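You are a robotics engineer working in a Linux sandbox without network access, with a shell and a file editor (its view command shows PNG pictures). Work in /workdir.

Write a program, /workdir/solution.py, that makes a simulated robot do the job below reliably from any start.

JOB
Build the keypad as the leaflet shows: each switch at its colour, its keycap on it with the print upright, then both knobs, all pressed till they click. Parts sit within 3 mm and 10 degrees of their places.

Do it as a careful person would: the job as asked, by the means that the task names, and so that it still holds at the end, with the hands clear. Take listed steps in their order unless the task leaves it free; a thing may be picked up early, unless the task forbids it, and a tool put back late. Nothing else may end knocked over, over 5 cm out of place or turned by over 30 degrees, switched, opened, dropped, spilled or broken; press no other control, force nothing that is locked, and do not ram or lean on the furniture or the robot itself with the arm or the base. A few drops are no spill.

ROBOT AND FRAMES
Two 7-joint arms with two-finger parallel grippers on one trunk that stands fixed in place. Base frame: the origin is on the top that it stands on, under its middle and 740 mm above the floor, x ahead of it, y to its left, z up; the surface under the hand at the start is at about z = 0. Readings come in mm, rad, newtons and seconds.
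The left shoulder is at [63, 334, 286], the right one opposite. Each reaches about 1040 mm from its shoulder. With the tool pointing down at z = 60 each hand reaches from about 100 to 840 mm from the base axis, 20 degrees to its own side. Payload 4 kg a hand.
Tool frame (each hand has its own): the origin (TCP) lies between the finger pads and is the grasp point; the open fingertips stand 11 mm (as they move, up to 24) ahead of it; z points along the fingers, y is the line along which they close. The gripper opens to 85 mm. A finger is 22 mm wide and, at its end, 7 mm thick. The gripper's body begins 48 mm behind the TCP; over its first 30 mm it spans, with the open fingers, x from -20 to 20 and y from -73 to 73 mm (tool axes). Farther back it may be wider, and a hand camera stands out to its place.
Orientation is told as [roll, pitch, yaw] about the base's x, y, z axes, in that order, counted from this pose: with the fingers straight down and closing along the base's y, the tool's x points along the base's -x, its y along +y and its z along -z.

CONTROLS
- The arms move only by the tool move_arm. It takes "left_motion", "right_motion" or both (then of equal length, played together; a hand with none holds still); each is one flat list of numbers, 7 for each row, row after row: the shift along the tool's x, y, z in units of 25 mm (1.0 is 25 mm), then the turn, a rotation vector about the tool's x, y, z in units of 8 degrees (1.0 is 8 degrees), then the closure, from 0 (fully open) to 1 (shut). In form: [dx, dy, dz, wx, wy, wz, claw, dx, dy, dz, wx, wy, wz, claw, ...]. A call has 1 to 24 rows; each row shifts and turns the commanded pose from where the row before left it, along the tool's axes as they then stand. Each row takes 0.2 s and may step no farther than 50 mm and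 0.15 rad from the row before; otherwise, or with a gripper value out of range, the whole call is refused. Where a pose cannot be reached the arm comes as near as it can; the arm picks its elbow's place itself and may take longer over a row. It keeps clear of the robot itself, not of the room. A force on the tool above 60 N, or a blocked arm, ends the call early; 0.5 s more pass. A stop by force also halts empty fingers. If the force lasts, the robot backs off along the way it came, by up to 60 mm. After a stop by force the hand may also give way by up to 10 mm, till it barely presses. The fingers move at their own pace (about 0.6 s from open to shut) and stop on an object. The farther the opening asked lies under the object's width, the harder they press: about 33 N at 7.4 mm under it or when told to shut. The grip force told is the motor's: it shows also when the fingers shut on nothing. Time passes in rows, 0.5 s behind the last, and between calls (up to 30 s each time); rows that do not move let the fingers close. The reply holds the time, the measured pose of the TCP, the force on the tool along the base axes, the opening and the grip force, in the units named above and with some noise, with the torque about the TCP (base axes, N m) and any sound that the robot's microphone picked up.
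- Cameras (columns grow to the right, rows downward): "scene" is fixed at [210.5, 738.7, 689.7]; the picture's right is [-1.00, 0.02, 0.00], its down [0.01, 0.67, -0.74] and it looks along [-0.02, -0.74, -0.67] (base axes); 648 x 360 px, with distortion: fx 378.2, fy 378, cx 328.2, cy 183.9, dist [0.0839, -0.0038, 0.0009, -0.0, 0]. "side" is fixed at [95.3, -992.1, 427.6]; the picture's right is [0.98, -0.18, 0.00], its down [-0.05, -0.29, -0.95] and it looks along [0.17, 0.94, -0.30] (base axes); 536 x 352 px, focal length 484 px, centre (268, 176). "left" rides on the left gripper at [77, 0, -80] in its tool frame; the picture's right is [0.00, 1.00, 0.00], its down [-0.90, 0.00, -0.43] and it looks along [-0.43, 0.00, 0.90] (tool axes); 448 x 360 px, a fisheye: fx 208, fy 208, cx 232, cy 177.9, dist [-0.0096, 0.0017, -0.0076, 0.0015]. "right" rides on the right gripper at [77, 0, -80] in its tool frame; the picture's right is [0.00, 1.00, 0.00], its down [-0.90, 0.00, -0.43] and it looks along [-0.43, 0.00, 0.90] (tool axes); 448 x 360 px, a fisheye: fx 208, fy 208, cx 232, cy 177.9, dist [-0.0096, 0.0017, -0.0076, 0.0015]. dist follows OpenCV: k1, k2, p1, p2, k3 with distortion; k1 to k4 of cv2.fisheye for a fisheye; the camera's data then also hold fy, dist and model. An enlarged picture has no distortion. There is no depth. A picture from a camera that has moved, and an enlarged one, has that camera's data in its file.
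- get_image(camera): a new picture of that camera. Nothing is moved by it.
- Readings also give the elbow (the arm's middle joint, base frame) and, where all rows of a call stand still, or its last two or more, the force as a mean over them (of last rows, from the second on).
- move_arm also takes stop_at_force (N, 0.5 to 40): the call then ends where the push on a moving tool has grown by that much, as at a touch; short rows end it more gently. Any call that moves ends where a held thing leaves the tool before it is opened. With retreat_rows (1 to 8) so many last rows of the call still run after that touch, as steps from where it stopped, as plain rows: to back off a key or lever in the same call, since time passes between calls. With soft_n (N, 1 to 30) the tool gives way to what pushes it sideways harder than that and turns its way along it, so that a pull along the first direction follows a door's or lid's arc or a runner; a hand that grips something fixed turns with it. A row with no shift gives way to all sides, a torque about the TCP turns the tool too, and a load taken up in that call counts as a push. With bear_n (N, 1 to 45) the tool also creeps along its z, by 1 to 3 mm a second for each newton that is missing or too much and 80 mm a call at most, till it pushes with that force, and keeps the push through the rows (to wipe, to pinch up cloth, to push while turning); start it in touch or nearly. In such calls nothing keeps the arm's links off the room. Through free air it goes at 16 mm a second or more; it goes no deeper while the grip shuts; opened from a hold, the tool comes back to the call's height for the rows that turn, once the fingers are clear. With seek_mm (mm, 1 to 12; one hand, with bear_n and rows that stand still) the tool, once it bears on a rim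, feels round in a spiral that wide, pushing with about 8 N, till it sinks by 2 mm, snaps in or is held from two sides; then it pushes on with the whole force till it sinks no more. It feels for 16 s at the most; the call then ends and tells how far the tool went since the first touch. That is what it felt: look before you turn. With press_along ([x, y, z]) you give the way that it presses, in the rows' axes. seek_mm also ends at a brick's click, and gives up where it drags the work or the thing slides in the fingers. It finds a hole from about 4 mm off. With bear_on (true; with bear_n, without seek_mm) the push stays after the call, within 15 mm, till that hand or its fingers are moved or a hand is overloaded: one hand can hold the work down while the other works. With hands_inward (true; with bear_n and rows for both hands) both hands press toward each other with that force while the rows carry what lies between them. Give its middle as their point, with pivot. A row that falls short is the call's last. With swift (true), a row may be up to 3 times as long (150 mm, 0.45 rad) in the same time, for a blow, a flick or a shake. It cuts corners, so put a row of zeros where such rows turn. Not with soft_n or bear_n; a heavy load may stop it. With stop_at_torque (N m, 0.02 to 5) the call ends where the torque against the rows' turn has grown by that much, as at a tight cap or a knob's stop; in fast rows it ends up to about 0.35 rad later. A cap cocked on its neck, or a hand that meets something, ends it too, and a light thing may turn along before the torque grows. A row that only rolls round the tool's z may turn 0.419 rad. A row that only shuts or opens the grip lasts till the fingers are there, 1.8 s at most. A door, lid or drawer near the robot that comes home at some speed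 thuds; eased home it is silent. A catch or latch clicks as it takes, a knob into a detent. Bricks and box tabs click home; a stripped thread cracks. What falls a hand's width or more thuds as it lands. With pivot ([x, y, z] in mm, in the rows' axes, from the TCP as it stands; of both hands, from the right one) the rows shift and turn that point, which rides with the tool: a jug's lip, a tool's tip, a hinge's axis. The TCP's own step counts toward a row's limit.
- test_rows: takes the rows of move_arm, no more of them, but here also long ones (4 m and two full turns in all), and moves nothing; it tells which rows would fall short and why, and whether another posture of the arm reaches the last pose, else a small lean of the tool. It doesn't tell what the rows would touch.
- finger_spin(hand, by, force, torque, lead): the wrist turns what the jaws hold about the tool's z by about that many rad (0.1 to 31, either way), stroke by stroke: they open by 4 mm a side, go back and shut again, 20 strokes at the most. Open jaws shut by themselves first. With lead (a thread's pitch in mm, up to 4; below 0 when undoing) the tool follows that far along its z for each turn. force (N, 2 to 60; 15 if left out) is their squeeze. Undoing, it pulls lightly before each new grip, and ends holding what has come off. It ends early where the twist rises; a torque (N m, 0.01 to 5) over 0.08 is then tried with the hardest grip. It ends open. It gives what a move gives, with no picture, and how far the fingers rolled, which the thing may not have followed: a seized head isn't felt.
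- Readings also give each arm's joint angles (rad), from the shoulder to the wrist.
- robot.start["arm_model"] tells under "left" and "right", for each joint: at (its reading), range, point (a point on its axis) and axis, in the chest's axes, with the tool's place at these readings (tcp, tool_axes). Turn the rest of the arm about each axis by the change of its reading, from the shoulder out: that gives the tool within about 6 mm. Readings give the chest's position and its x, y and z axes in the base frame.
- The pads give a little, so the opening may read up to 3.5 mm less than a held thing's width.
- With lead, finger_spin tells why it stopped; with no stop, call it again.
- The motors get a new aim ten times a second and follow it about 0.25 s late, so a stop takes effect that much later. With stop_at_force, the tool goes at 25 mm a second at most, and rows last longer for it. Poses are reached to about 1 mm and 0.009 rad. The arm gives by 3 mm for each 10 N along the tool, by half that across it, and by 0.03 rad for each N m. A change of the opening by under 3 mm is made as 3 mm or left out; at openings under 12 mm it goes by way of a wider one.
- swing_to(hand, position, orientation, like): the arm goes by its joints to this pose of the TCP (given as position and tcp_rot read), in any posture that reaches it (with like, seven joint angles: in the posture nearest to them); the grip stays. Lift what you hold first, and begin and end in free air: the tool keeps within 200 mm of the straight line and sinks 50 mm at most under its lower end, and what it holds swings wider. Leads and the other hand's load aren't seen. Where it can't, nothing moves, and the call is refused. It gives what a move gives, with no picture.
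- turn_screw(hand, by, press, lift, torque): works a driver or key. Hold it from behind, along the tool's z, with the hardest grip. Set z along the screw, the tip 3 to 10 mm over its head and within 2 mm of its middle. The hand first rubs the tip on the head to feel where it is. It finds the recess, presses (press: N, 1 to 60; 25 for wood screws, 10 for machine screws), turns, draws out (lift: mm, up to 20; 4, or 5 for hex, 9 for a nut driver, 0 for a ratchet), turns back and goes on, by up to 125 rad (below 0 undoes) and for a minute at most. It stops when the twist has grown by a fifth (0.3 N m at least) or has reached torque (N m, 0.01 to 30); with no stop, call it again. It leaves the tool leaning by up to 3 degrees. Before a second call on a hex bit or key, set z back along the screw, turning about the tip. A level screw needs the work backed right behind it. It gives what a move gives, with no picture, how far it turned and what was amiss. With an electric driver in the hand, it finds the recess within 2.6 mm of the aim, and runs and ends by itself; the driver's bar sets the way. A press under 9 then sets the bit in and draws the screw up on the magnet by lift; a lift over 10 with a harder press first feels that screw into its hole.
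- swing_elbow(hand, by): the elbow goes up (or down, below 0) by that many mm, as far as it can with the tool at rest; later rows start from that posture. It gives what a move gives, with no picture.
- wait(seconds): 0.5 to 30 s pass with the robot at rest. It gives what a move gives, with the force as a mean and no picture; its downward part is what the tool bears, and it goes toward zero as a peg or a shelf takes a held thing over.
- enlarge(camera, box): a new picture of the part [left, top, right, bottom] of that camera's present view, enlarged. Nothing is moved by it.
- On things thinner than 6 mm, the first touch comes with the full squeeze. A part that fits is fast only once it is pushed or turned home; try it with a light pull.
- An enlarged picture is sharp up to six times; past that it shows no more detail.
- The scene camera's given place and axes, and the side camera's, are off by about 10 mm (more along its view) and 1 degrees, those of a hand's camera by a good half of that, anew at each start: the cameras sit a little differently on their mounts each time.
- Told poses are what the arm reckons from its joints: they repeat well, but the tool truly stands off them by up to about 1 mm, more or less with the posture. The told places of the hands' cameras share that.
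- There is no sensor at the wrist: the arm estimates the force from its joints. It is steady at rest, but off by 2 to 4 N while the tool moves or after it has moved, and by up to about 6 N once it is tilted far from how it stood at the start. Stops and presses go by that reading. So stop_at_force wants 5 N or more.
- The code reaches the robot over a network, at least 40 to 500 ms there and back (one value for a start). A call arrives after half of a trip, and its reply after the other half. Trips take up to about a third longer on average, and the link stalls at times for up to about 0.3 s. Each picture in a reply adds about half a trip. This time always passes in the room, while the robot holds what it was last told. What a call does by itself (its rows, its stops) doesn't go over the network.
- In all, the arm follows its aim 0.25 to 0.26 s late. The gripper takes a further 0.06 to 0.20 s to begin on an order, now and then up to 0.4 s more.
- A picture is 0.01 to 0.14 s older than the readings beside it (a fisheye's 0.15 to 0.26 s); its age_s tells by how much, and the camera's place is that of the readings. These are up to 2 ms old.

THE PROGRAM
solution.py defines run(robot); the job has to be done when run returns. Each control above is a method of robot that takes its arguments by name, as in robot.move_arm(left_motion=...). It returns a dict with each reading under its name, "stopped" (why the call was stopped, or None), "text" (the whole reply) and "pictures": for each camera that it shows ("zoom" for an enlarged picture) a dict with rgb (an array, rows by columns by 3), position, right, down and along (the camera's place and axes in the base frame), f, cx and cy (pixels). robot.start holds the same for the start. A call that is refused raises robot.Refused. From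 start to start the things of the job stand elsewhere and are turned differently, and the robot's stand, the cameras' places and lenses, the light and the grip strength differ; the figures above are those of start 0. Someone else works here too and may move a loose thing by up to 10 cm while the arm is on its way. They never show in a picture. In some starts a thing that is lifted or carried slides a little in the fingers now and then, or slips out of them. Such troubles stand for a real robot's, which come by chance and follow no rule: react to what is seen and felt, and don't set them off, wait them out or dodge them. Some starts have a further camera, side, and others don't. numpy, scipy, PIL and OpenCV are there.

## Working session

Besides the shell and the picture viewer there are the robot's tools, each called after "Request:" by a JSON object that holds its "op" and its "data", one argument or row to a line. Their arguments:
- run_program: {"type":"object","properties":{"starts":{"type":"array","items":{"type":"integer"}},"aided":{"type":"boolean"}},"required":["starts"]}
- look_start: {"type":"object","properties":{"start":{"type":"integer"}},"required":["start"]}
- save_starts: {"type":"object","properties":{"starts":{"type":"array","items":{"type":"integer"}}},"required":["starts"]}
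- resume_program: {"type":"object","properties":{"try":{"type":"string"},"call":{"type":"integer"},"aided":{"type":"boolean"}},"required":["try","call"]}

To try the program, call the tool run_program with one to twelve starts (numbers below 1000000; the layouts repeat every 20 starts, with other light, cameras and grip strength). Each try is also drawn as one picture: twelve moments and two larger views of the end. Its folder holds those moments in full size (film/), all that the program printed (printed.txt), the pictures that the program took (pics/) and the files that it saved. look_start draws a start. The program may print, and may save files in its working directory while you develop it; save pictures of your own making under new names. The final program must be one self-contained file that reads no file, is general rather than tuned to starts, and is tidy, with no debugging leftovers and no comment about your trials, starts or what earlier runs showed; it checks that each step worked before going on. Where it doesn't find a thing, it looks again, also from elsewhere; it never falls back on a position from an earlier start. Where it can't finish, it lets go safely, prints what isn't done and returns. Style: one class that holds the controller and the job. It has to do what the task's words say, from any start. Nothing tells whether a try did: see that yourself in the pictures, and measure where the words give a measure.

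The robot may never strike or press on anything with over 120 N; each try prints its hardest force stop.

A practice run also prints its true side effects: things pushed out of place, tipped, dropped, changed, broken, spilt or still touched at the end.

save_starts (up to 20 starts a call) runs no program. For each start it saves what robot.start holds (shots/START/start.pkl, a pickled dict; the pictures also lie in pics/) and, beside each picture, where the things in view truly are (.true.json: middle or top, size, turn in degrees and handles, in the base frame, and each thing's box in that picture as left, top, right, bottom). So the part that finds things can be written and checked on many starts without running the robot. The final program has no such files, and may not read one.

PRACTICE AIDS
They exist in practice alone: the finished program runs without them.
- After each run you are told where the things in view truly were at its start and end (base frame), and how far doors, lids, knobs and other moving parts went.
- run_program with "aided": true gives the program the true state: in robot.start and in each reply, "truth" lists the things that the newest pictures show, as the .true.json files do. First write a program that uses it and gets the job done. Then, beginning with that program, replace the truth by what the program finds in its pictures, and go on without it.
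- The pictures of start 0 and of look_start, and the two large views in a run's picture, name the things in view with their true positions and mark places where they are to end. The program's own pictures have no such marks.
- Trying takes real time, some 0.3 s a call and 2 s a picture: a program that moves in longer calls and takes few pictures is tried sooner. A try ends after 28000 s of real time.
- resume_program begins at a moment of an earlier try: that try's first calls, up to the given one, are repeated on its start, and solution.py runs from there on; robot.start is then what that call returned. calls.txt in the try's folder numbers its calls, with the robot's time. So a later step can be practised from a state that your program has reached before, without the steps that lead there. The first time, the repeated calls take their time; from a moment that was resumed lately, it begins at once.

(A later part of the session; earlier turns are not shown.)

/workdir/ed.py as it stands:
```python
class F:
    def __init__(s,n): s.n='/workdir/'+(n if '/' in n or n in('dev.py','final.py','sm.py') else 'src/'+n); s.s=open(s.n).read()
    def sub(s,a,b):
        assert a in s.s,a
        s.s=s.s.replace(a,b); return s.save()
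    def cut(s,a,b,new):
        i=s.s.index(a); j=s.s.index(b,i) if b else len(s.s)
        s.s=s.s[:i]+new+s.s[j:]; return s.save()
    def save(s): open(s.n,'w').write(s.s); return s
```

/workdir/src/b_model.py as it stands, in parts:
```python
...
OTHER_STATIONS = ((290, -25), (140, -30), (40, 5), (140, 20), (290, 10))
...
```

```bash
cd /workdir && cat src/f_find.py src/f_parts.py src/f_plan.py
```

```text
def clusters(points, link):
    """The larger groups of points that hang together."""
    labels = fclusterdata(points, link, "distance") if len(points) > 1 else []
    return [points[labels == label] for label in set(labels) if (labels == label).sum() >= 20]


def leaning_sheet(points):
    """The corners of the sheet that most of some points lie on, the two on the table first."""
    trios = points[np.random.default_rng(0).integers(len(points), size=(300, 3))]
    normals = unit(np.cross(trios[:, 1] - trios[:, 0], trios[:, 2] - trios[:, 0]))
    flat = abs(((points - trios[:, :1]) * normals[:, None]).sum(2)) < 7
    sheet = points[flat[(flat.sum(1) * (norm(normals[:, :2], axis=1) > 0.6)).argmax()]]
    middle = sheet.mean(0)
    normal = np.linalg.svd(sheet - middle)[2][2]
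    level = unit(np.cross(UP, normal * np.sign(normal @ ([250, 0, 400] - middle))))
    slope = np.cross(normal, level)
    slope *= np.sign(slope[2])
    if len(sheet) < 0.4 * len(points) or slope[2] < 0.5:
        return None
    along, ends = (sheet - middle) @ level, (np.array([0, LEAFLET_TOP]) - middle[2]) / slope[2]
    return middle + grid(ends, [along.min() - 25, along.max() + 25]) @ [slope, level]


def find_obstacles(points, case):
    """Convex bodies round the leaflets and other things on the table, and the walls behind the leaflets."""
    points = points[(points[:, 2] > 28) & (points[:, 2] < 420) & (norm(points[:, :2] - case[:2, 3], axis=1) > 120)]
    points = points[cKDTree(points).query_ball_point(points, 32, return_length=True) > 3]
    sheets = [sheet for sheet in map(leaning_sheet, clusters(points[points[:, 2] > 70], 85)) if sheet is not None]
    bodies = [obstacle(solid(sheet, sheet * [1, 1, 0] - UP)) for sheet in sheets]
    for body in bodies:
        points = points[depth_in(body, points) < -50]
    bodies += [obstacle(solid(group, group * [1, 1, 0] - UP))
               for group in clusters(points[points[:, 2] < 120], 45)]
    backs = [unit(np.cross(UP, sheet[1] - sheet[0])) for sheet in sheets]
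    return bodies, [np.r_[-back, sheet[0] @ back + 220] for back, sheet in zip(backs, sheets)]


def has_rails(views, frame):
    """Whether a holder at a pose shows two dark grooves along it."""
    lines = apply(frame, grid(span(70, 5), [-23.5, 0, 23.5], [8])).reshape(-1, 3, 3)
    for view in views:
        whole = shows(view, lines).all(1)
        if whole.sum() > 12:
            left, middle, right = np.percentile(sample(view.light, project(view, lines[whole])[0]).mean(2), 75, axis=0)
            if min(left, right) < 0.6 * middle:
                return True
    return False


def find_holders(views):
    """Convex bodies round the beige trays and strips that parts are laid out on."""
    places = grid(np.arange(0, 850, 2), span(600, 2), [5]).reshape(425, -1, 3)
    votes = 0
    for view in views:
        red, _, blue = cv2.split(sample(balanced(view), project(view, places)[0]))
        votes = votes + shows(view, places) * np.where((0.6 * red < blue) & (blue < 0.92 * red), 1, -1)
    mask = cv2.morphologyEx(filled(np.uint8(votes > 0)), cv2.MORPH_OPEN, np.ones((5, 5)))
    bodies = []
    for outline in cv2.findContours(mask, cv2.RETR_EXTERNAL, cv2.CHAIN_APPROX_SIMPLE)[0]:
        middle, size, degrees = cv2.minAreaRect(np.float32(places[outline[:, 0, 1], outline[:, 0, 0], :2]))
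        if norm(np.sort(size) - (84, 174)) < 14:
            frame = pose(about("z", degrees + 90 * np.argmax(size)), (*middle, 0))
            bodies += [obstacle(body, frame) for body in (TRAY if has_rails(views, frame) else STRIP)]
    return bodies


def find_case(views, seated):
    """The case's pose, from the pattern of its colours and then from its edges, and how well the edges fit."""
    marks = {}
    for colour, at in HOLES.items():
        marks[colour] = ((*at, 33) if ("keycap", at) in seated else (*at, 27) if ("switch", at) in seated
                         else (*BARS[colour], PLATE))
    seen = [blob for view in views for colour in COLOURS for blob in blobs(view, colour)]
    if len(seen) < 4:
        return None, 0.0
    local = np.array([marks[blob.colour] for blob in seen])
    places = np.array([at_height(blob.view.eye, blob.ray, marks[blob.colour][2]) for blob in seen])
    colours = np.array([[blob.colour == colour for colour in COLOURS] for blob in seen])
    apart = norm(local[:, None] - local, axis=2)
    guesses = []
    for a, b in np.argwhere(np.triu((apart > 40) & (abs(apart - norm(places[:, None] - places, axis=2)) < 5))):
        frame = pose(about("z", heading(places[b] - places[a]) - heading(local[b] - local[a])))
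        frame[:2, 3] = (places[[a, b]] - apply(frame, local[[a, b]])).mean(0)[:2]
        agree = np.exp(-0.5 * (norm(apply(frame, local) - places, axis=1) / 3.5) ** 2)
        guesses.append((frame, np.sqrt(agree @ colours).sum()))
    if not guesses:
        return None, 0.0
    frame, _ = best_fit(guesses)
    middle = apply(frame, np.array(list(marks.values())))
    return fit_case(sorted(views, key=lambda view: -shows(view, middle).sum() * view.f / gap(view.camera, frame))[:3],
                    seated, frame)


def fit_case(views, seated, guess):
    """The case's pose near a guess, and the share of its edges that were found."""
    model = assembly(seated)
    shifts = grid(span(7, 0.7), span(7, 0.7), [0])
    guesses = [frame for degrees in (0, -3, 3)
               for frame in best_shifts(views, model, guess @ pose(about("z", degrees)), shifts, 0.7)]
    return best_fit(fit_pose(views, model, frame, (2, 1.3, 0.8, 0.5, 0.3), (2, 2, 1, 0.3, 0.3, 4)) for frame in guesses)


def case_patches(case, seated, colour):
    """Bodies round what has a part's colour on the case."""
    places = SHAFTS if colour == "black" else [HOLES[colour]]
    bodies = [solid(square(11, 11, PLATE, at), square(10, 10, KINDS[name].seat + 17, at))
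              for name, at in seated if at in places]
    flats = ([square(9, 9, PLATE, at) for at in HOLES.values()] if colour == "black"
             else [square(8.5, 3.7, PLATE, BARS[colour])])
    return [moved(body, case) for body in bodies + [solid(flat, flat - UP) for flat in flats]]


def bare_places(views, places, radius):
    """Which places show as bare table all round, in the views that see them."""
    ring = np.array([point for share in (0.2, 0.5, 0.75, 1) for point in circle(radius * share, 0, sides=16)])
    points = places[:, None] + ring
    bare, watchers = np.zeros(len(places)), np.zeros(len(places))
    for view in views:
        whole = shows(view, points).all(1)
        if whole.any():
            colours = sample(balanced(view), project(view, points[whole])[0])
            grey = colours.mean(2)
            plain = (np.ptp(colours, axis=2) < 0.12 * grey).all(1) & (grey.min(1) > 0.72 * grey.max(1))
            bare[whole] += plain & (grey.min(1) > 0.55)
            watchers += whole
    return (bare >= 2) & (bare > 0.6 * watchers)
def kinds_of(colour):
    return [KINDS["knob"]] if colour == "black" else [KINDS["switch"], KINDS["keycap"]]


@lru_cache(maxsize=None)
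def attitudes(name):
    """Orientations that cover all the ways in which a kind of part can lie."""
    found = []
    for tilt in range(0, 181, 9):
        for bearing in np.linspace(0, 360, max(1, round(40 * np.sin(np.radians(tilt)))), endpoint=False):
            found += [about("z", bearing) @ about("y", tilt) @ about("z", spin)
                      for spin in range(0, 1 if name == "knob" else 90, 9)]
    return np.array(found)


@lru_cache(maxsize=None)
def tinted_points(name):
    """Points on the coloured body of a part; and, for many directions, which of them show from there."""
    kind = KINDS[name]
    points = np.unique(np.vstack([shape(kind.tinted[:1], spacing=4).marks[:, 0].round(1),
                                  solid(*[body.corners for body in kind.tinted]).corners]), axis=0)
    directions = np.unique(attitudes(name)[:, :, 2].round(4), axis=0)
    showing = np.ones((len(directions), len(points)), bool)
    for (row, direction), body in product(enumerate(directions), kind.model.solids[len(kind.tinted):]):
        showing[row] &= ~hidden(points, direction * 170, body.planes)
    return points, cKDTree(directions), showing


def rough_poses(kind, seen, place):
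    """For each range of tilts, the pose of a part whose coloured outline is most like some blobs."""
    points, directions, showing = tinted_points(kind.name)
    rotations = attitudes(kind.name)
    across, spare = [], []
    for blob in seen:
        eye, way = blob.view.eye, unit(place - blob.view.eye)
        rays = sight(blob.view, blob.hull)
        rim = eye + rays * (norm(place - eye) / (rays @ way))[:, None] - place
        across.append(np.array(circle(1, 0, sides=20)) @ turn(swing(UP, way)).T)
        reach = np.float32(across[-1] @ rotations) @ np.float32(points.T)
        reach -= np.float32(99) * ~showing[directions.query(-way @ rotations)[1], None]
        spare.append((rim @ across[-1].T).max(0) - reach.max(2))
    across, spare = np.vstack(across), np.hstack(spare)
    shifts = spare @ np.linalg.pinv(across).T
    misfit = np.sqrt(0.1 + (spare - shifts @ across.T) ** 2).mean(1)
    bands = np.digitize(angle(rotations[:, :, 2], UP), (4, 22, 40, 65, 94, 120, 150))
    return [pose(rotations[best], place + shifts[best])
            for best in (np.where(bands == band, misfit, np.inf).argmin() for band in range(8))]


def filled(mask):
    outlines = cv2.findContours(mask, cv2.RETR_EXTERNAL, cv2.CHAIN_APPROX_SIMPLE)[0]
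    return cv2.drawContours(np.zeros_like(mask), outlines, -1, 1, -1)


def overlap(view, colour, kind, frame):
    """How well the pixels of a colour match the coloured body of a part at a pose, from 0 to 1."""
    expected = paint(view, frame, kind.tinted)
    if apply(inv(frame), view.eye)[2] < kind.waist:
        expected &= 1 - paint(view, frame, kind.model.solids[len(kind.tinted):])
    around = paint(view, frame @ shift(z=kind.waist) @ np.diag([1.3, 1.3, 1.3, 1]) @ shift(z=-kind.waist), [kind.hull])
    expected, found = filled(expected & view.open), filled(cv2.medianBlur(tones(view)[colour], 3) & around)
    return (expected & found).sum() / max((expected | found).sum(), 1)


def is_upright(frame):
    return angle(frame[:3, 2], UP) < 2.5


def fit_part(views, colour, kind, guess, sway=12):
    """A part's pose near a guess, and how well it explains the pictures, from 0 to 1. What stands upright stays so."""
    lean = 0.05 if is_upright(guess) else sway
    frame, share = fit_pose(views, kind.model, guess, (2, 1.3, 0.8, 0.5, 0.4, 0.3), (3, 3, 3, lean, lean, sway))
    return frame, np.sqrt(share * np.mean([overlap(view, colour, kind, frame) for view in views]))


def identify(colour, seen):
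    """What part some blobs from different sides show: its kind and pose, and how sure that is."""
    place, _ = meet(np.array([blob.view.eye for blob in seen]), np.array([blob.ray for blob in seen]))
    views = [blob.view for blob in seen]
    fits = [(kind, *fit_part(views, colour, kind, guess), is_upright(guess))
            for kind in kinds_of(colour) for guess in rough_poses(kind, seen, place)]
    fits = [(kind, *fit_part(views, colour, kind, frame), upright)
            for kind, frame, sureness, upright in sorted(fits, key=lambda fit: -fit[2] - 0.1 * fit[3])[:4]]
    return max(fits, key=lambda fit: fit[2] + 0.06 * fit[3])[:3]


def print_upright(views, frame):
    """A keycap's pose, turned so that its print reads along x; and how clearly the print's M shows that."""
    face = grid(-span(6.6, 0.2), span(6.6, 0.2), [9.3])[:, [1, 0, 2]].reshape(67, 67, 3)
    letter = np.zeros((41, 45), np.float32)
    cv2.polylines(letter, [np.array([(9, 35), (9, 5), (22, 33), (35, 5), (35, 35)])], False, 1, 6)
    letter = cv2.GaussianBlur(letter, (0, 0), 1.5)
    score = np.zeros(4)
    for view in views:
        if angle(view.eye - frame[:3, 3], frame[:3, 2]) < 65 and shows(view, apply(frame, face)).all():
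            top = sample(view.light, project(view, apply(frame, face))[0])
            ink = cv2.copyMakeBorder(norm(top - np.median(top, axis=(0, 1)), axis=2), *[6] * 4, cv2.BORDER_CONSTANT)
            score += [cv2.matchTemplate(np.rot90(ink, k)[15:64, 4:55].copy(), letter, cv2.TM_CCOEFF_NORMED).max()
                      for k in range(4)]
    ranked = np.sort(score)
    return frame @ pose(about("z", -90 * score.argmax())), ranked[3] - ranked[2]
def new_grip(tool, settled, cost, lifts, seats):
    return Record(tool=tool, settled=settled, cost=cost, lifts=lifts, seats=seats, holds=None)


def grips(kind, frame, rough):
    """The ways to set the fingers on a part that lies at a pose; if rough, also those that turn it as they shut.

    Each has the tool's pose, the part's pose once it is squeezed, a measure of how poor a way it is, by how much the
    fingers may stay short of that pose, and whether the part can be put in from there without being set down first.
    """
    waist = apply(frame, (0, 0, kind.waist))
    turns = [frame @ pose(about("z", spin)) for spin in range(0, 360, kind.period)]
    if angle(frame[:3, 2], UP) < 62:
        for turned in turns:
            tool = turned @ pose(DOWN, (0, 0, kind.tips[0] + TIP))
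            yield new_grip(tool, frame, 0, np.subtract(kind.tips, kind.tips[0]), True)
    axes = [(turned[:3, 1], 1.5) for turned in turns] + [(frame[:3, 2], 6), (-frame[:3, 2], 6)] * rough
    for (axis, cost), skew in product(axes, (0, -15, 15, -30, 30) if rough else (0,)):
        if abs(axis[2]) < 0.65:
            level = axis * [1, 1, 0]
            settled = pose(about("z", skew) @ turn(swing(axis, level)), waist) @ shift(*-waist) @ frame
            for tilt in range(-30, 61, 15):
                tool = pose(about("z", heading(level) + skew - 90) @ DOWN @ about("y", tilt), waist) @ shift(z=3 - TIP)
                yield new_grip(tool, settled, cost + 6 * abs(axis[2]) + abs(skew) / 5, (0, 2.5, 5), False)


def holds(kind, frame, grip):
    """The forms of a grip, the best first: deeper or shallower, to either side, and more or less open before."""
    corners, waist = apply(frame, kind.model.corners), apply(frame, (0, 0, kind.waist))
    found = []
    for (rank, lift), (aside, spare) in product(enumerate(grip.lifts), ((0, 10), (0, 6), (-6, 7), (6, 7))):
        tool = grip.tool @ shift(aside, 0, -lift)
        cost = 0.8 * rank + abs(aside) / 3 + (10 - spare) / 3
        opening = round(2 * abs((corners - waist) @ tool[:3, 1]).max() + spare)
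        found.append(Record(tool=tool, opening=opening, held=inv(tool) @ grip.settled, cost=cost, free=None,
                            seats=grip.seats and rank < 2))
    return sorted(found, key=lambda hold: hold.cost)


def support(kind, frame):
    """What a part that is raised or propped up may be lying on."""
    corners = apply(frame, kind.model.corners)
    top = corners[:, 2].min()
    propped = kind.name == "keycap" and 5 < angle(frame[:3, 2], UP) < 60
    if propped:
        top = np.sort(corners[:, 2])[:4].max()
    body = obstacle(solid(circle(45, -20, frame[:2, 3], 8), circle(45, max(top, -5), frame[:2, 3], 8)))
    if propped:
        body.planes = np.vstack([body.planes, inv(frame)[2]])
    return body


def releases(kind, held):
    """The tilts of the tool about its closing line at which to let go of a part, and how the part then comes to rest.

    The work is the least that is still to be done to stand the part up; the cost includes it.
    """
    return releases_of(kind.name, round(held[0, 2], 2), round(held[2, 2], 2))


@lru_cache(maxsize=None)
def releases_of(name, across, along):
    tilts = np.arange(-38, 62, 2.0)
    height = (np.sin(np.radians(tilts)) * across - np.cos(np.radians(tilts)) * along) / max(np.hypot(across, along), 0.5)
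    leans = np.degrees(np.arccos(np.clip(height, -1, 1)))
    found = []
    for rest, slack in KINDS[name].rests.items():
        costs = np.where(abs(leans - rest) <= slack, 2 * ((leans - rest) / slack) ** 2 + (tilts / 35) ** 2, np.inf)
        work = REGRIP * np.digitize(rest, (62, 125))
        found += [Record(tilt=tilt, rest=rest, work=work, cost=work + cost - (tilt / 35) ** 2)
                  for tilt, before, cost, after in zip(tilts, np.r_[np.inf, costs], costs, np.r_[costs[1:], np.inf])
                  if before > cost <= after]
    return found


def grounded(kind, frame, place):
    """The shift that puts a part at a pose on the table at a place."""
    waist, floor = apply(frame, (0, 0, kind.waist)), apply(frame, kind.hull.corners)[:, 2].min()
    return shift(*place - [waist[0], waist[1], floor])


def come_to_rest(kind, frame, rest, place):
    """The pose into which a part falls that is let go at a place."""
    axis, tilt = frame[:3, 2], np.radians(rest)
    frame = pose(turn(swing(axis, unit(axis * [1, 1, 0]) * np.sin(tilt) + UP * np.cos(tilt))) @ frame[:3, :3])
    return grounded(kind, frame, place) @ frame


def lift_off(tool):
    return [shift(z=15) @ tool, shift(z=15) @ tool @ shift(z=-18)]


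def has_room(tool, opening, obstacles, spare=0.3):
    """Whether a hand can come to a pose, move its fingers there and leave again, without touching anything."""
    points, room = hand_points(opening, 15)
    return all(clearance(apply(frame, points), room, obstacles, spare + 1) > spare
               for frame in (tool, tool @ shift(z=-8), tool @ shift(z=-20), *lift_off(tool)))
```

```bash
cd /workdir && cat src/g_arm.py
```

```text
class KeypadBuilder:
    """Drives the two arms and builds the keypad with them."""

    def __init__(self, robot):
        self.robot = robot
        self.state = robot.start
        self.arms = [self.new_arm(side) for side in SHOULDERS]
        self.fixtures, self.walls, self.holders = [], [], []
        self.case, self.seated, self.done = None, (), []
        self.parts, self.sources, self.duds = [], [], []
        self.clearings = np.zeros((0, 3))
        self.clicked = False

    def new_arm(self, side):
        model = self.robot.start["arm_model"][side]
        signs = np.sign([model["axis"][0][2], model["axis"][6][2] * -model["tool_axes"][2][2]])
        arm = Record(side=side, shoulder=SHOULDERS[side], bearing_sign=signs[0], roll_sign=signs[1], bounds=[],
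                     mount=MOUNT, white=None, opening=WIDE, load=None, readings=3, parked=False)
        arm.aim = self.tool(arm)
        return arm

    # Moving

    def tool(self, arm):
        rotation = Rotation.from_euler("xyz", self.state[arm.side + "_tcp_rot"]).as_matrix()
        return pose(rotation @ DOWN, self.state[arm.side + "_position"])

    def width(self, arm):
        return self.state[arm.side + "_grip_width"]

    def joints(self, arm):
        return self.state[arm.side + "_joint angles"]

    def roll(self, arm):
        """The wrist's roll as posture() counts it, on the side of its end stop that the joint is on."""
        joint = arm.roll_sign * np.degrees(self.joints(arm)[6])
        return joint + wrap(posture(arm.shoulder, arm.aim).roll - joint)

    def mind_elbow(self, arm):
        """Raises an elbow that has swung out toward something. Tells how many rows may run till the next check."""
        plain = posture(arm.shoulder, arm.aim)

        def room():
            return forearm_room(arm, self.state[arm.side + "_elbow"], plain.wrist)

        if room() < min(95, forearm_room(arm, plain.elbow, plain.wrist) - 40):
            self.state = self.robot.swing_elbow(hand=arm.side, by=70)
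        return int(np.clip(room() / 25 - 1, 1, 24))

    def play(self, arm, frames, **options):
        """Runs the tool through closely spaced poses. Tells whether it came to the last one."""
        arm.parked = False
        while frames:
            count = 24 if alike(arm.aim, frames[-1], 45, 5) else self.mind_elbow(arm)
            batch, frames = frames[:count], frames[count:]
            rows = motion_rows(arm.aim, batch, arm.opening)
            self.state = self.robot.move_arm(**{arm.side + "_motion": rows}, **options)
            arm.aim, reached = batch[-1], self.tool(arm)
            self.clicked |= "snap" in self.state["text"]
            if self.state["stopped"] or "short" in self.state["text"]:
                arm.aim, arm.readings = reached, 1
                return False
        if not alike(arm.aim, reached, 3, 2):
            return False
        arm.readings += 1
        error = inv(arm.aim) @ reached
        gain = max(1 / arm.readings, 0.25)
        arm.aim = arm.aim @ pose(turn(gain * Rotation.from_matrix(error[:3, :3]).as_rotvec()), gain * error[:3, 3])
        return True

    def follow(self, arm, path, **options):
        return self.play(arm, subdivide(arm.aim, path) + path[-1:], **options)

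    def set_grip(self, arm, opening):
        if opening != arm.opening:
            arm.opening = opening
            self.play(arm, [arm.aim])

    def in_reach(self, arm, path):
        try:
            reply = self.robot.test_rows(**{arm.side + "_motion": motion_rows(arm.aim, path, arm.opening)})
        except self.robot.Refused:
            return False
        return "fall short" not in reply["text"]

    def obstacles(self, but=(), tight=False):
        """All that is known to stand on the table, but for some loose parts. Unless tight, with margins for doubt."""
        bodies = ROBOT_BODY + list(map(half_space, self.walls))
        bodies += [grown(body, -1 if tight else 10) for body in self.fixtures]
        bodies += [grown(body, -2.5 if tight else 0) for body in self.holders]
        if self.case is not None:
            bodies += [obstacle(body, self.case) for body in CASE]
            bodies += [obstacle(KINDS[name].hull, self.case @ shift(*at, KINDS[name].seat)) for name, at in self.seated]
        for part in self.parts:
            if not among(part, but):
                bodies.append(obstacle(ANY_PART, shift(*part.place[:2])) if part.frame is None
                              else obstacle(part.kind.hull, part.frame))
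        return bodies

    def routes(self, arm, start, roll, goal, load=None):
        """Ways between two poses that touch nothing, the most direct first, each with the roll at its end."""
        points, room = hand_points(*[GAPE if load or arm.opening <= GAPE else arm.opening] * 2)
        if load:
            cargo = apply(load.held, load.part.kind.hull.corners)
            points, room = np.vstack([points, cargo]), np.r_[room, np.zeros(len(cargo))]
        obstacles = self.obstacles(but=[load and load.part])
        spares = [min(clearance(apply(end, points), room, obstacles) - 1, 8) for end in (start, goal)]

        def is_free(first, path):
            return all(strain(arm, frame) < np.inf for frame in path[:-1]) and all(
                clearance(apply(frame, points), room, obstacles)
                >= min([8] + [spare + gap(frame, end) / 25 for spare, end in zip(spares, (start, goal))])
                for frame in subdivide(first, path, 15, 12))

        final = posture(arm.shoulder, goal).roll
        if alike(start, goal, 130, 20) and is_free(start, [goal]):
            yield [goal], roll + wrap(final - roll)
        out, back = (next((way for way in ways_out(end) if is_free(end, [way, shift(z=120) @ way])), end)
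                     for end in (start, goal))
        roll += wrap(posture(arm.shoulder, out).roll - roll)
        inward = unit([280, 0, 0] - (start[:3, 3] + goal[:3, 3]) / 2 * [1, 1, 0])
        for final in [final] + [final - np.copysign(360, final)] * int(abs(final) > 120):
            rolls = roll, final + wrap(posture(arm.shoulder, back).roll - final)
            paths = (distinct(start, [out, *transit(arm.shoulder, out, back, rolls, height, inward * bow), back, goal])
                     for height, bow in product((90, 150, 240, 350), (0, 90)))
            yield from islice(((path, final) for path in paths if is_free(start, path)), 3)

    def travel(self, arm, goal, then=()):
        """Brings the tool to a pose through free air, in such a way that it could go on through some more."""
        for path, _ in self.routes(arm, arm.aim, self.roll(arm), goal, arm.load):
            if self.in_reach(arm, path + list(then)):
                return self.follow(arm, path)
        return False

    def is_twisted(self, arm, limit):
        joints = self.joints(arm)
        return abs(joints[2]) > limit or abs(joints[4]) > 2 or joints[5] < 0

    def go_high(self, arm, offset, tilt):
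        """Brings the hand to a station, and there the joints back to the plain posture if they have drifted from it."""
        if not self.travel(arm, station(arm.shoulder, offset, tilt)):
            return False
        if self.is_twisted(arm, 0.4):
            joints, plain = self.joints(arm), posture(arm.shoulder, arm.aim)
            like = [arm.bearing_sign * np.radians(plain.bearing), 0, 0, joints[3], 0, abs(joints[5]),
                    arm.roll_sign * np.radians(plain.roll)]
            with suppress(self.robot.Refused):
                self.state = self.robot.swing_to(hand=arm.side, position=list(self.state[arm.side + "_position"]),
                                                 orientation=list(self.state[arm.side + "_tcp_rot"]),
                                                 like=[float(value) for value in like])
                arm.aim, arm.readings = self.tool(arm), 1
        return True

    def park(self, arm):
        """Takes an arm up and to its own side, clear of the work and of the walls."""
        for offset in (440, 380, 320, 260):
            if not arm.parked and all(wall @ station(arm.shoulder, offset, 0)[:, 3] > 130 for wall in self.walls):
                arm.parked = self.go_high(arm, offset, 0)

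    def make_way(self, arm):
        for other in self.arms:
            if other is not arm or self.is_twisted(arm, 1.5):
                self.park(other)

    # Looking

    def picture(self, arm, centre, half):
        """An enlarged picture round a pixel of a hand's camera."""
        lens = self.robot.start["pictures"][arm.side]
        size = np.array(lens["rgb"].shape[1::-1])
        half = int(np.clip(half, 37, size.min() // 2))
        centre = np.clip(np.round(centre), half, size - half).astype(int)
        zoom = self.robot.enlarge(camera=arm.side, box=[*(centre - half).tolist(), *(centre + half).tolist()])
        return new_view(zoom["pictures"]["zoom"], self.tool(arm), self.width(arm), arm)

    def look(self, arm, point, size):
        """An enlarged picture of so many mm round a point."""
        lens = self.robot.start["pictures"][arm.side]
        local = apply(inv(self.tool(arm) @ arm.mount), point)
        centre = (lens["cx"], lens["cy"]) + unit(local[:2]) * lens["f"] * np.radians(angle(local, UP))
        return self.picture(arm, centre, lens["f"] * np.arctan(size / 2 / norm(local)))

    def look_around(self, arm):
        return [self.picture(arm, centre, 60) for centre in product((122, 232, 342), (62, 165))]

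    def calibrate(self):
        """Raises both hands, and finds how each one's camera sits from pictures of its fingers."""
        for arm in sorted(self.arms, key=lambda arm: -abs(arm.aim[1, 3])):
            self.follow(arm, [shift(z=max(370 - arm.aim[2, 3], 0)) @ arm.aim])
            self.set_grip(arm, WIDE)
            self.go_high(arm, 210, -15)
        for arm in self.arms:
            views, share = [], 0
            for offset, tilt in ((80, -15), (80, 30), (210, 0), (140, -25)):
                if share < 0.74:
                    self.go_high(arm, offset, tilt)
                    views += [self.look(arm, apply(arm.aim, (0, side * 45, -8)), 65) for side in (-1, 1)]
                    if len(views) > 2:
                        arm.mount, share = find_mount(views[-4:])
            self.go_high(arm, 210, -15)

    def survey(self, stations):
        """Looks over the whole table with both hands: for the case, the loose parts, and all that is in the way."""
        views = []
        for arm in self.arms:
            if self.case is not None:
                self.make_way(arm)
            own = [view for offset, tilt in stations if self.go_high(arm, offset, tilt)
                   for view in self.look_around(arm)]
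            if arm.white is None:
                arm.white = table_colour(own or self.look_around(arm))
            views += own
        case, share = find_case(views, self.seated)
        if share < 0.45:
            return False
        if self.case is None:
            self.fixtures, self.walls = find_obstacles(stereo_points(views), case)
            for arm in self.arms:
                arm.bounds = [grown(body, 10) for body in self.fixtures] + list(map(half_space, self.walls))
        self.case, self.holders = case, find_holders(views)
        former, self.parts = self.parts, []
        for colour in [*COLOURS, "black"]:
            spots = find_spots(views, colour, case_patches(case, self.seated, colour), self.fixtures)
            if colour == "black":
                spots = [spot for spot in spots if spot.belief > 0.5 and not self.neighbours(spot, 19)]
            self.parts += [spot for spot in spots if spot.belief > 0.2]
        for part, old in product(self.parts, former):
            if part.colour == old.colour and norm(part.place - old.place) < 15:
                part.kind, part.tried, part.landed = old.kind, old.tried, old.landed
        places = grid(np.arange(150, 560, 15), span(300, 15), [0])
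        self.clearings = places[bare_places(views, places, 30)]
        return True

    def neighbours(self, part, reach):
        return sorted((other for other in self.parts if other is not part and norm(other.place - part.place) < reach),
                      key=lambda other: norm(other.place - part.place))

    def can_see_from(self, tool, point, obstacles):
        points, room = hand_points(GAPE, GAPE)
        return (clearance(apply(tool, points), room, obstacles) > 5
                and in_sight(point + 12 * UP, (tool @ MOUNT)[:3, 3], ROBOT_BODY + self.fixtures))

    def watch(self, point, shunned, least_back):
        """Pictures of a point from two sides, by the hand that gets there best and not from the shunned poses."""
        obstacles, refused = self.obstacles(), []
        options = [(cost + (strain(arm, first) + strain(arm, second)) / 2 + norm(arm.shoulder - point) / 300
                    + (1.5 if arm.parked else twist(first, arm.aim) / 200) + gap(first, self.case) / 150
                    + 5 * sum(twist(first, tool) < 50 for tool in shunned), arm, first, second)
                   for cost, (first, second) in vantages(point, least_back) if cost < 8 for arm in self.arms]
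        for cost, arm, first, second in sorted(options, key=itemgetter(0)):
            if cost == np.inf or len(refused) > 16:
                break
            if (not any(other is arm and alike(first, tool, 50, 12) for other, tool in refused)
                    and all(self.can_see_from(tool, point, obstacles) for tool in (first, second))):
                self.make_way(arm)
                self.set_grip(arm, GAPE)
                if self.travel(arm, first, then=[second]):
                    views = [self.look(arm, point, 75)]
                    if self.travel(arm, second):
                        shunned.append(first)
                        return views + [self.look(arm, point, 75)]
                refused.append((arm, first))
        return []

    def inspect(self, part):
        """Finds out what a part is and how it lies. Forgets it if it is not there, or is something else."""
        shunned, sureness = [], None
        back = 90 if part.kind is None and norm(part.place - self.case[:3, 3]) > 380 else 0
        for _ in range(3):
            known = case_patches(self.case, self.seated, part.colour)
            seen = [min(blobs(view, part.colour, known), key=lambda blob: norm(blob.place - part.place), default=None)
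                    for view in self.watch(part.place, shunned, back)]
            if not any(seen):
                break
            if all(blob and blob.whole for blob in seen):
                kind, frame, sureness = identify(part.colour, seen)
                margin = 1
                if kind.name == "keycap" and angle(frame[:3, 2], UP) < 62:
                    frame, margin = print_upright([blob.view for blob in seen], frame)
                if sureness < 0.35:
                    break
                if sureness > 0.6 and margin > 0.12:
                    part.kind, part.frame, part.place = kind, frame, apply(frame, (0, 0, kind.waist))
                    self.forget(*[other for other in self.neighbours(part, 12) if other.colour == part.colour])
                    return True
                back *= sureness < 0.5
            part.place = next(blob for blob in seen if blob).place
        if sureness is not None:
            self.duds.append(part)
        self.forget(part)
        return False

    def forget(self, *parts):
        self.parts = [part for part in self.parts if not among(part, parts)]

    def is_dud(self, part):
        return any(dud.colour == part.colour and norm(dud.place - part.place) < 15 for dud in self.duds)

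    def doubt(self, part, step):
        """Ranks the spots that may be a step's part: like parts tend to lie together, and not far from the case."""
        if part.kind is step.kind:
            return 0
        apart = np.mean([norm(place - part.place) for kind, place in self.sources if kind is step.kind] or [0])
        return 2 - part.belief + (apart + norm(part.place - self.case[:3, 3])) / 400

    def find(self, step):
        """The loose part for a step, freshly looked at. If it is not where it was, the table is looked over anew."""
        for stations in (None, STATIONS, OTHER_STATIONS):
            if stations and not self.survey(stations):
                continue
            likely = [part for part in self.parts if part.colour == step.colour and among(part.kind, [None, step.kind])
                      and (stations is OTHER_STATIONS or part.kind or not self.is_dud(part))]
            for part in sorted(likely, key=lambda part: self.doubt(part, step)):
                if among(part, self.parts):
                    found = self.inspect(part)
                    if found and part.kind is step.kind:
                        return part
                    if not (found or stations):
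                        break
        return None
```

```bash
cd /workdir && cat src/h_job.py
```

```text
    # Planning

    def seat(self, step, spin, held):
        """The tool's pose that has a held part on its seat."""
        return self.case @ shift(*step.at, step.kind.seat) @ pose(about("z", spin)) @ inv(held)

    def effort(self, arm, tool, part):
        """How awkward a pose is for an arm; the more so if it has come to nothing with this part before."""
        return strain(arm, tool) + REGRIP * sum(other is arm and alike(tool, old, 20, 25) for other, old in part.tried)

    def new_task(self, part, step):
        """What planning for a part needs: all that is in its way, and where each arm could set it down."""
        obstacles = self.obstacles(but=[part])
        room, elbow_room = (np.min([-depth_in(body, self.clearings + 10 * UP) for body in bodies], axis=0)
                            for bodies in (obstacles, ROBOT_BODY + self.fixtures))
        places = {arm.side: [] for arm in self.arms}
        for arm in self.arms:
            options = [(strain(arm, tool_at(place + 30 * UP, heading(place - arm.shoulder))) / 2
                        + 30 / near + 100 / far + norm(place - self.case[:3, 3]) / 250
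                        + 1.5 * sum(norm(place - old) < 30 for old in part.landed), place)
                       for place, near, far in zip(self.clearings, room, elbow_room) if near > 22]
            for cost, place in sorted(options, key=itemgetter(0)):
                if len(places[arm.side]) < 8 and all(norm(place - other) > 60 for _, other in places[arm.side]):
                    places[arm.side].append((cost, place))
        return Record(part=part, step=step, obstacles=obstacles, places=places, outlooks={})

    def outlook(self, task, frame):
        """What it would cost to go on with a part from a pose."""
        key = tuple((frame[:3] + 0.013).round(1).ravel())
        if task.step and key not in task.outlooks:
            task.outlooks[key] = next(self.plans(task, frame, task.obstacles, False), [4 * REGRIP])[0]
        return task.outlooks.get(key, 0)

    def landings(self, task, arm, held, release):
        """Tool poses that set a held part down on bare table, with their costs; the best for going on first."""
        kind = task.part.kind

        def standing(yaw, place):
            tool = tool_at(place, yaw) @ pose(about("y", release.tilt))
            return grounded(kind, tool @ held, place) @ tool

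        def refine(tool, place):
            outlook = self.outlook(task, come_to_rest(kind, tool @ held, release.rest, place))
            yield max(outlook - release.work, 0), tool

        options = []
        if has_room(standing(0, np.zeros(3)), GAPE, []):
            for (cost, place), yaw in product(task.places[arm.side], range(0, 360, 30)):
                tool = standing(yaw, place)
                options.append((cost + self.effort(arm, tool, task.part), (tool, place)))
        return ((cost, tool) for cost, tool in best_first(options, refine) if has_room(tool, GAPE, task.obstacles))

    def plans(self, task, frame, obstacles, in_full):
        """Ways to take a part at a pose and put it in, or else to set it down more handily; the cheapest first.

        Unless in full, only the plain grips are tried, and it is left open where the part would be set down.
        """
        part, step = task.part, task.step

        def goals(arm, hold, spin, release):
            if release:
                return list(islice(self.landings(task, arm, hold.held, release), 2)) if in_full else [(2, None)]
            seat = self.seat(step, spin, hold.held)
            return [(0, seat)] if hold.seats and has_room(seat, 24, task.obstacles) else []

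        def refine(arm, grip, spin, release):
            grip.holds = grip.holds or holds(part.kind, frame, grip)
            for hold in grip.holds:
                if hold.free is None:
                    hold.free = has_room(hold.tool, hold.opening, obstacles)
                ends = hold.free and goals(arm, hold, spin, release)
                if ends:
                    return [(hold.cost + cost, Record(arm=arm, part=part, hold=hold, held=hold.held, spin=spin, goal=goal))
                            for cost, goal in ends]
            return []

        options = []
        for grip, arm in product(grips(part.kind, frame, in_full), self.arms):
            cost, held = grip.cost + self.effort(arm, grip.tool, part) + 1.5 * arm.parked, inv(grip.tool) @ grip.settled
            if cost < np.inf:
                for spin in part.kind.spins if step and grip.seats else ():
                    seat = self.seat(step, spin, held)
                    options.append((cost + self.effort(arm, seat, part) + twist(grip.tool, seat) / 200,
                                    (arm, grip, spin, None)))
                options += [(cost + REGRIP - 2 + release.cost, (arm, grip, None, release))
                            for release in releases(part.kind, held)]
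        return best_first(options, refine)

    def rehearse(self, plan):
        """Whether the arm can go through a plan from where it is. If not, notes the pose that it cannot come to."""
        arm, tool = plan.arm, plan.hold.tool
        self.make_way(arm)
        self.set_grip(arm, min(arm.opening, GAPE))
        lifted, over, missed = lift_off(tool), shift(z=40) @ plan.goal, tool
        for there, roll in islice(self.routes(arm, arm.aim, self.roll(arm), tool @ shift(z=-22)), 3):
            if self.in_reach(arm, there + [tool]):
                if any(self.in_reach(arm, there + [tool] + lifted + onward + [shift(z=-8) @ plan.goal])
                       for onward, _ in islice(self.routes(arm, lifted[-1], roll, over, plan), 3)):
                    return True
                missed = plan.goal
                break
        plan.part.tried.append((arm, missed))
        return False

    def choose(self, part, step, brushing=False):
        """The best plan for a part that an arm can go through. If brushing, the fingers may graze light things."""
        obstacles = self.obstacles(self.parts, tight=True) if brushing else self.obstacles([part])
        obstacles.append(support(part.kind, part.frame))
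        before = len(part.tried)
        for _, plan in islice(self.plans(self.new_task(part, step), part.frame, obstacles, True), 200):
            missed = part.tried[before:]
            if len(missed) > 20:
                break
            if not any(arm is plan.arm and alike(tool, end, 15, 8)
                       for arm, tool in missed for end in (plan.hold.tool, plan.goal)) and self.rehearse(plan):
                return plan
        return None

    # Handling

    def feel(self, arm, goal, force=7, step=2.0):
        """Moves slowly to a pose, or till something is in the way. Tells how far from the pose the tool ended."""
        self.play(arm, subdivide(arm.aim, [goal], step) + [goal], stop_at_force=force)
        return gap(self.tool(arm), goal)

    def rise(self, arm, height):
        return self.follow(arm, [shift(z=height) @ arm.aim])

    def let_go(self, arm):
        """Opens the fingers a little and draws them back."""
        arm.load, arm.aim = None, self.tool(arm)
        self.set_grip(arm, round(self.width(arm) + 9))
        self.follow(arm, [arm.aim @ shift(z=-14), shift(z=12) @ arm.aim @ shift(z=-14)])

    def has_load(self, arm):
        """Whether the hand still holds its part. If not, the part is to be looked for under the hand."""
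        if arm.load and abs(self.width(arm) - arm.load.width) > 5:
            part = arm.load.part
            part.place, part.frame = apply(self.tool(arm), (0, 0, TIP)) * [1, 1, 0] + 12 * UP, None
            arm.load = None
            self.set_grip(arm, GAPE)
        return arm.load is not None

    def last_look(self, plan):
        """Brings the fingers near a part, looking at it from two sides on the way. Tells how it truly lies."""
        arm, part, kind, tool = plan.arm, plan.part, plan.part.kind, plan.hold.tool
        before, obstacles, views = tool @ shift(z=-22), self.obstacles(), []
        for aside in ((-70, 0, -45), (-40, 50, -45), (-40, -50, -45), (0, 0, -60)):
            glance = before @ shift(*aside)
            if self.can_see_from(glance, part.place, obstacles) and self.travel(arm, glance, [before, tool]):
                views.append(self.look(arm, part.place, 50))
                break
        if not self.travel(arm, before, [tool]):
            return None
        views.append(self.look(arm, part.place, 45))
        views = [view for view in views if in_sight(part.place, view.eye, ROBOT_BODY)]
        if not views:
            return part.frame
        guesses = [part.frame] + best_shifts(views, kind.model, part.frame, grid(*[span(3, 0.6)] * 3), 0.5)
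        frame, sureness = best_fit(fit_part(views, part.colour, kind, guess, 4) for guess in guesses)
        if sureness < 0.55 or fit_pose(views[-1:], kind.model, frame, (0.6, 0.3), (0.5, 0.5, 0.5, 1, 1, 1))[1] < 0.4:
            return None
        waist = apply(frame, (0, 0, kind.waist))
        too_high = np.median([0, waist[2] - part.place[2], apply(frame, kind.model.corners)[:, 2].min()])
        ray = unit(waist - views[-1].eye)
        return shift(*ray * too_high / max(-ray[2], 0.6)) @ frame

    def take(self, plan):
        """Grips a part and lifts it. Tells whether the hand has it."""
        arm, part, kind, held = plan.arm, plan.part, plan.part.kind, plan.held.copy()
        self.set_grip(arm, plan.hold.opening)
        frame = self.last_look(plan)
        if frame is None:
            part.tried.append((arm, plan.hold.tool))
            return False
        tool = frame @ inv(part.frame) @ plan.hold.tool
        self.follow(arm, [tool @ shift(z=-15)])
        if self.feel(arm, tool) < 2.5:
            self.set_grip(arm, 0)
        if arm.opening or not -5 < self.width(arm) - np.ptp(apply(held, kind.model.corners)[:, 1]) < 6:
            part.tried.append((arm, tool))
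            self.set_grip(arm, plan.hold.opening)
            self.follow(arm, [tool @ shift(z=-25)])
            return False
        waist = apply(held, (0, 0, kind.waist))
        held[:3, 3] += (apply(inv(self.tool(arm)) @ tool, waist) - waist) * [1, 0, 1]
        arm.load = Record(part=part, held=held, width=self.width(arm))
        self.sources.append((kind, part.place))
        if plan.spin is not None:
            arm.load.seen = self.seen_in_hand(arm)
        self.follow(arm, lift_off(arm.aim))
        return self.has_load(arm)

    def seen_in_hand(self, arm):
        """Where a held part seems to be in the hand, if it can only slide along the fingers."""
        kind, tool = arm.load.part.kind, self.tool(arm)
        frame = tool @ pose(DOWN, arm.load.held[:3, 3])
        views = [self.look(arm, apply(frame, (0, 0, kind.waist)), 45)]
        guesses = [frame] + best_shifts(views, kind.model, frame, span(9, 0.3)[:, None] * frame[:3, 2], 0.3, 2)
        frame, share = best_fit(fit_pose(views, kind.model, guess, (0.8, 0.5, 0.3), (0.03, 0.3, 3, 1, 1, 1))
                                for guess in guesses)
        return inv(tool) @ frame, share

    def put_down(self, arm, step, planned=()):
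        """Stands the held part on bare table."""
        part, held = arm.load.part, arm.load.held
        task = self.new_task(part, step)
        others = best_first([(release.cost, [release]) for release in releases(part.kind, held)],
                            lambda release: islice(self.landings(task, arm, held, release), 12))
        for tool in chain(planned, (tool for _, tool in others)):
            there = self.travel(arm, shift(z=40) @ tool, [tool]) and self.follow(arm, [shift(z=20) @ tool])
            if not self.has_load(arm):
                return
            if there:
                if self.feel(arm, shift(z=-0.8) @ tool) < 9:
                    break
                self.rise(arm, 25)
                self.clearings = self.clearings[norm(self.clearings - (tool @ held)[:3, 3], axis=1) > 25]
        else:
            self.feel(arm, shift(z=TIP - arm.aim[2, 3]) @ arm.aim)
        part.place, part.frame = apply(self.tool(arm) @ held, (0, 0, part.kind.waist)), None
        part.landed.append(part.place)
        self.let_go(arm)

    def track_case(self, arm, step, size):
        """Finds the case again from where the hand is, near where it was last seen."""
        target = np.array([*step.at, PLATE])
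        view = self.look(arm, apply(self.case, (target + [0, 0, PLATE]) / 2 if size > 130 else target), size)
        case, share = fit_case([view], self.seated, self.case)
        if share > 0.55:
            self.case = case
        return share > 0.55

    def search_case(self, arm):
        """Looks round from higher up for a case that has been moved."""
        views = []
        for height in (130, 100):
            self.travel(arm, shift(z=height) @ arm.aim)
            views += self.look_around(arm)
            case, share = find_case(views, self.seated)
            if share > 0.5:
                self.case = case
                return True
        return False

    def hover(self, arm, step, spin):
        """Brings the held part just over its seat, with the case freshly measured."""
        for _ in range(3):
            seat = self.seat(step, spin, arm.load.held)
            there = (has_room(seat, 24, self.obstacles(but=[arm.load.part]))
                     and self.travel(arm, shift(z=40) @ seat, [shift(z=-8) @ seat]))
            if not self.has_load(arm):
                return False
            if not there:
                arm.load.part.tried.append((arm, seat))
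                return False
            if self.track_case(arm, step, 170):
                self.follow(arm, [shift(z=step.kind.hover + 5) @ self.seat(step, spin, arm.load.held)])
                if not self.has_load(arm) or self.track_case(arm, step, 110):
                    return self.has_load(arm)
            if not (self.search_case(arm) and self.has_load(arm)):
                return False
        return False

    def press(self, arm, bottom):
        """Pushes down, harder each time, till there is a click or the fingers have slid past the pose for that."""
        for force, depth, pace in ((25, 26, 1.2), (40, 40, 1.8), (40, 44, 3.0)):
            if not self.clicked and arm.aim[2, 3] > bottom[2, 3] - 3:
                self.feel(arm, shift(z=-depth) @ arm.aim, force, pace)
                if not self.state["stopped"]:
                    self.rise(arm, self.tool(arm)[2, 3] - arm.aim[2, 3])

    def insert(self, arm, step, spin):
        """Puts the held part on its seat and presses it home. Tells whether it was left there."""
        kind, load = step.kind, arm.load
        for offset in ((0, 0), (0, 0), (0.9, 0), (-0.9, 0), (0, 0.9), (0, -0.9), (1.8, 0), (-1.8, 0)):
            if not self.hover(arm, step, spin):
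                return False
            (first, clear), (now, still) = load.seen, self.seen_in_hand(arm)
            if gap(first, now) > 0.8 or still < 0.6 * clear:
                return False
            seat = self.seat(step, spin, load.held) @ shift(*offset)
            self.clicked = False
            self.follow(arm, [shift(z=kind.hover) @ seat])
            self.feel(arm, shift(z=-2.5) @ seat, 7, 1.0)
            if not self.has_load(arm):
                return False
            if self.tool(arm)[2, 3] - seat[2, 3] < kind.loose:
                self.press(arm, seat)
                self.let_go(arm)
                return True
            self.rise(arm, 12)
        return False

    def is_in(self, arm, step):
        """Whether a step's part shows on its seat."""
        frame = self.case @ shift(*step.at, step.kind.seat)
        view = self.look(arm, apply(frame, (0, 0, step.kind.waist)), 50)
        return overlap(view, step.colour, step.kind, frame) > 0.55

    def press_with_tips(self, arm, step):
        """Presses a part that sits loose on its seat with the shut fingertips."""
        self.set_grip(arm, 0)
        height = step.kind.seat + step.kind.model.corners[:, 2].max() + TIP
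        top = pose(arm.aim[:3, :3], apply(self.case, (*step.at, height)))
        if self.follow(arm, [shift(z=5) @ top]):
            self.press(arm, shift(z=-3) @ top)
        self.rise(arm, 25)
        self.set_grip(arm, GAPE)

    # The job

    def plan_for(self, part, step):
        """A plan for a part, or for a neighbour that is in its way."""
        for other in self.neighbours(part, 48):
            if other.frame is None and among(other, self.parts):
                self.inspect(other)
        plan = self.choose(part, step)
        for other in self.neighbours(part, 48):
            plan = plan or other.frame is not None and self.choose(other, None)
        return plan or self.choose(part, step, brushing=True)

    def fit(self, step):
        """Gets one part onto the case. Tells whether it is on its seat."""
        for attempt in range(1, 17):
            if attempt % 6 == 0:
                self.survey(STATIONS)
            part = self.find(step)
            plan = part and self.plan_for(part, step)
            if not plan:
                return False
            arm = plan.arm
            if not self.take(plan):
                continue
            if plan.spin is None:
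                self.put_down(arm, step if plan.part is part else None, [plan.goal])
            elif self.insert(arm, step, plan.spin):
                if not self.clicked and self.is_in(arm, step):
                    self.press_with_tips(arm, step)
                if self.is_in(arm, step):
                    self.forget(part)
                    self.seated += ((step.kind.name, step.at),)
                    self.done += [step] * self.clicked
                    return True
                part.place, part.frame = apply(self.case, (*step.at, 30)), None
            elif self.has_load(arm):
                self.put_down(arm, step)
        return False

    def park_both(self):
        for arm in self.arms:
            self.park(arm)

    def build(self):
        """Does the whole job. What fails is tried again from the parked arms, at once and before the next stage."""
        self.calibrate()
        if not any(self.survey(stations) for stations in (STATIONS, OTHER_STATIONS)):
            return
        for kind in KINDS.values():
            missed = []
            for step in STEPS:
                ready = kind.name != "keycap" or ("switch", step.at) in self.seated
                if step.kind is kind and ready and not self.fit(step):
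                    self.park_both()
                    missed += [] if self.fit(step) else [step]
            for step in missed:
                self.fit(step)
        self.park_both()
```

```bash
cd /workdir && cp -r src src_v4 && python - <<'P'
from ed import F
F('g_arm.py').sub("""            self.parts += [spot for spot in spots if spot.belief > 0.2]""","""            self.parts += [spot for spot in spots if spot.belief > 0.2 or stations is OTHER_STATIONS]""")
P
grep -n "OTHER_STATIONS" src/*.py; ./mk.sh dev.py && python -c "import solution" && awk 'length>120{print FILENAME": "FNR}' src/*.py; cat sm.py
```

```text
src/b_model.py:39:OTHER_STATIONS = ((290, -25), (140, -30), (40, 5), (140, 20), (290, 10))
src/g_arm.py:226:            self.parts += [spot for spot in spots if spot.belief > 0.2 or stations is OTHER_STATIONS]
src/g_arm.py:308:        for stations in (None, STATIONS, OTHER_STATIONS):
src/g_arm.py:312:                      and (stations is OTHER_STATIONS or part.kind or not self.is_dud(part))]
src/h_job.py:357:        if not any(self.survey(stations) for stations in (STATIONS, OTHER_STATIONS)):
src/f_plan.py: 64
src/h_job.py: 73
import sys,re,glob
# one line per step: counts of sub-steps and anything unusual
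for d in sys.argv[1:]:
    L=open(d+'/log.txt').read().split('\n'); out=[]; cur=None; steps=[]
    for l in L:
        b=re.sub(r"'hardest press[^']*'|'stops so far[^']*'","''",l[5:].strip())
        if b.startswith('fit '): cur=dict(name=b[4:],start=l[:4].strip(),ev=''); steps.append(cur)
        if cur is None: continue
        e=''
        if b.startswith('= inspect'): e='i' if b.endswith('True') else 'I!'
        elif b.startswith('= choose') and b.endswith('None'): e='C!'
        elif b.startswith('take '): e=b.split()[2][0].upper()+('' if 'lean0 ' in b else re.search(r'lean(\d+)',b)[1])
        elif b.startswith('= take') and b.endswith('False'): e='T!'
        elif b.startswith('put_down'): e='P'
        elif b.startswith('survey'): e='S!'
        elif b.startswith('search_case'): e='SC!'
        elif b.startswith('press_with'): e='tips!'
        elif b.startswith('= insert') and b.endswith('False'): e='IN!'
        elif b.startswith('= is_in') and b.endswith('False'): e='ISIN!'
        elif b.startswith('= fit') and b.endswith('False'): e='FAIL!'
        elif b.startswith('= feel') and ' 7 1.00 ' in b: e='d%.1f'%(float(b.split()[-1])-2.5)
        elif b.startswith('>'):
            m=re.search(r" (\S*) \[('|\")",b)
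            if 'snap' in b: e='*'+(m[1] if m else '')
            rest=[x for x in re.findall(r"""['"]([a-z][^'"]*)""",b) if not x.startswith(('heard: snap','hardest press','stopped in row','left j','right j','s z of')) or len(x)>24 and x.startswith('stopped')]
            if rest: e+='{'+rest[0].replace('the held thing left the tool','SLIP').split(';')[0][-40:]+'}'
        elif b.startswith(('REFUSED','Traceback','HARD')): e=b[:80]
        if e: cur['ev']+=' '+e
    print('==',d,'short',sum('~' in l[:12] for l in L),open(d+'/printed.txt').read().strip()[-200:])
    plain=[s for s in steps if re.fullmatch(r'( i)+ [LR] d\S+ \*\d+',s['ev'])]
    print('   plain:',' '.join(''.join(s['ev'].split()[-3:]).replace('*25','') for s in plain))
    for s in steps:
        if s not in plain: print('  ',s['start'],s['name'],s['ev'][:330])
```

```bash
cd /workdir && python - <<'P'
from ed import F
F('f_plan.py').sub("""    height = (np.sin(np.radians(tilts)) * across - np.cos(np.radians(tilts)) * along) / max(np.hypot(across, along), 0.5)
    leans = np.degrees(np.arccos(np.clip(height, -1, 1)))""","""    height = np.sin(np.radians(tilts)) * across - np.cos(np.radians(tilts)) * along
    leans = np.degrees(np.arccos(np.clip(height / max(np.hypot(across, along), 0.5), -1, 1)))""")
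F('h_job.py').sub("""                    return [(hold.cost + cost, Record(arm=arm, part=part, hold=hold, held=hold.held, spin=spin, goal=goal))
                            for cost, goal in ends]""","""                    plan = dict(arm=arm, part=part, hold=hold, held=hold.held, spin=spin)
                    return [(hold.cost + cost, Record(**plan, goal=goal)) for cost, goal in ends]""")
P
./mk.sh dev.py && python -c "import solution" && awk 'length>120{print FILENAME": "FNR}' src/*.py; timeout 300 python pl4.py 0 2>&1 | tail -5 | cut -c1-200
```

```text
0 [z12T104]L0/2>60s3T44,L39/0>in [z8T0]R0/0>in [z9T0]R0/0>in [z9T0]R15/0>14s0T1,R0/0>in [z9T0]R0/0>in [z9T0]R0/0>in [z9T0]R0/0>in [z9T0]L0/0>in [z4T0]L0/0>in [z3T0]L0/0>in [z10T0]R0/0>in [z10T0]L0/0>i
```

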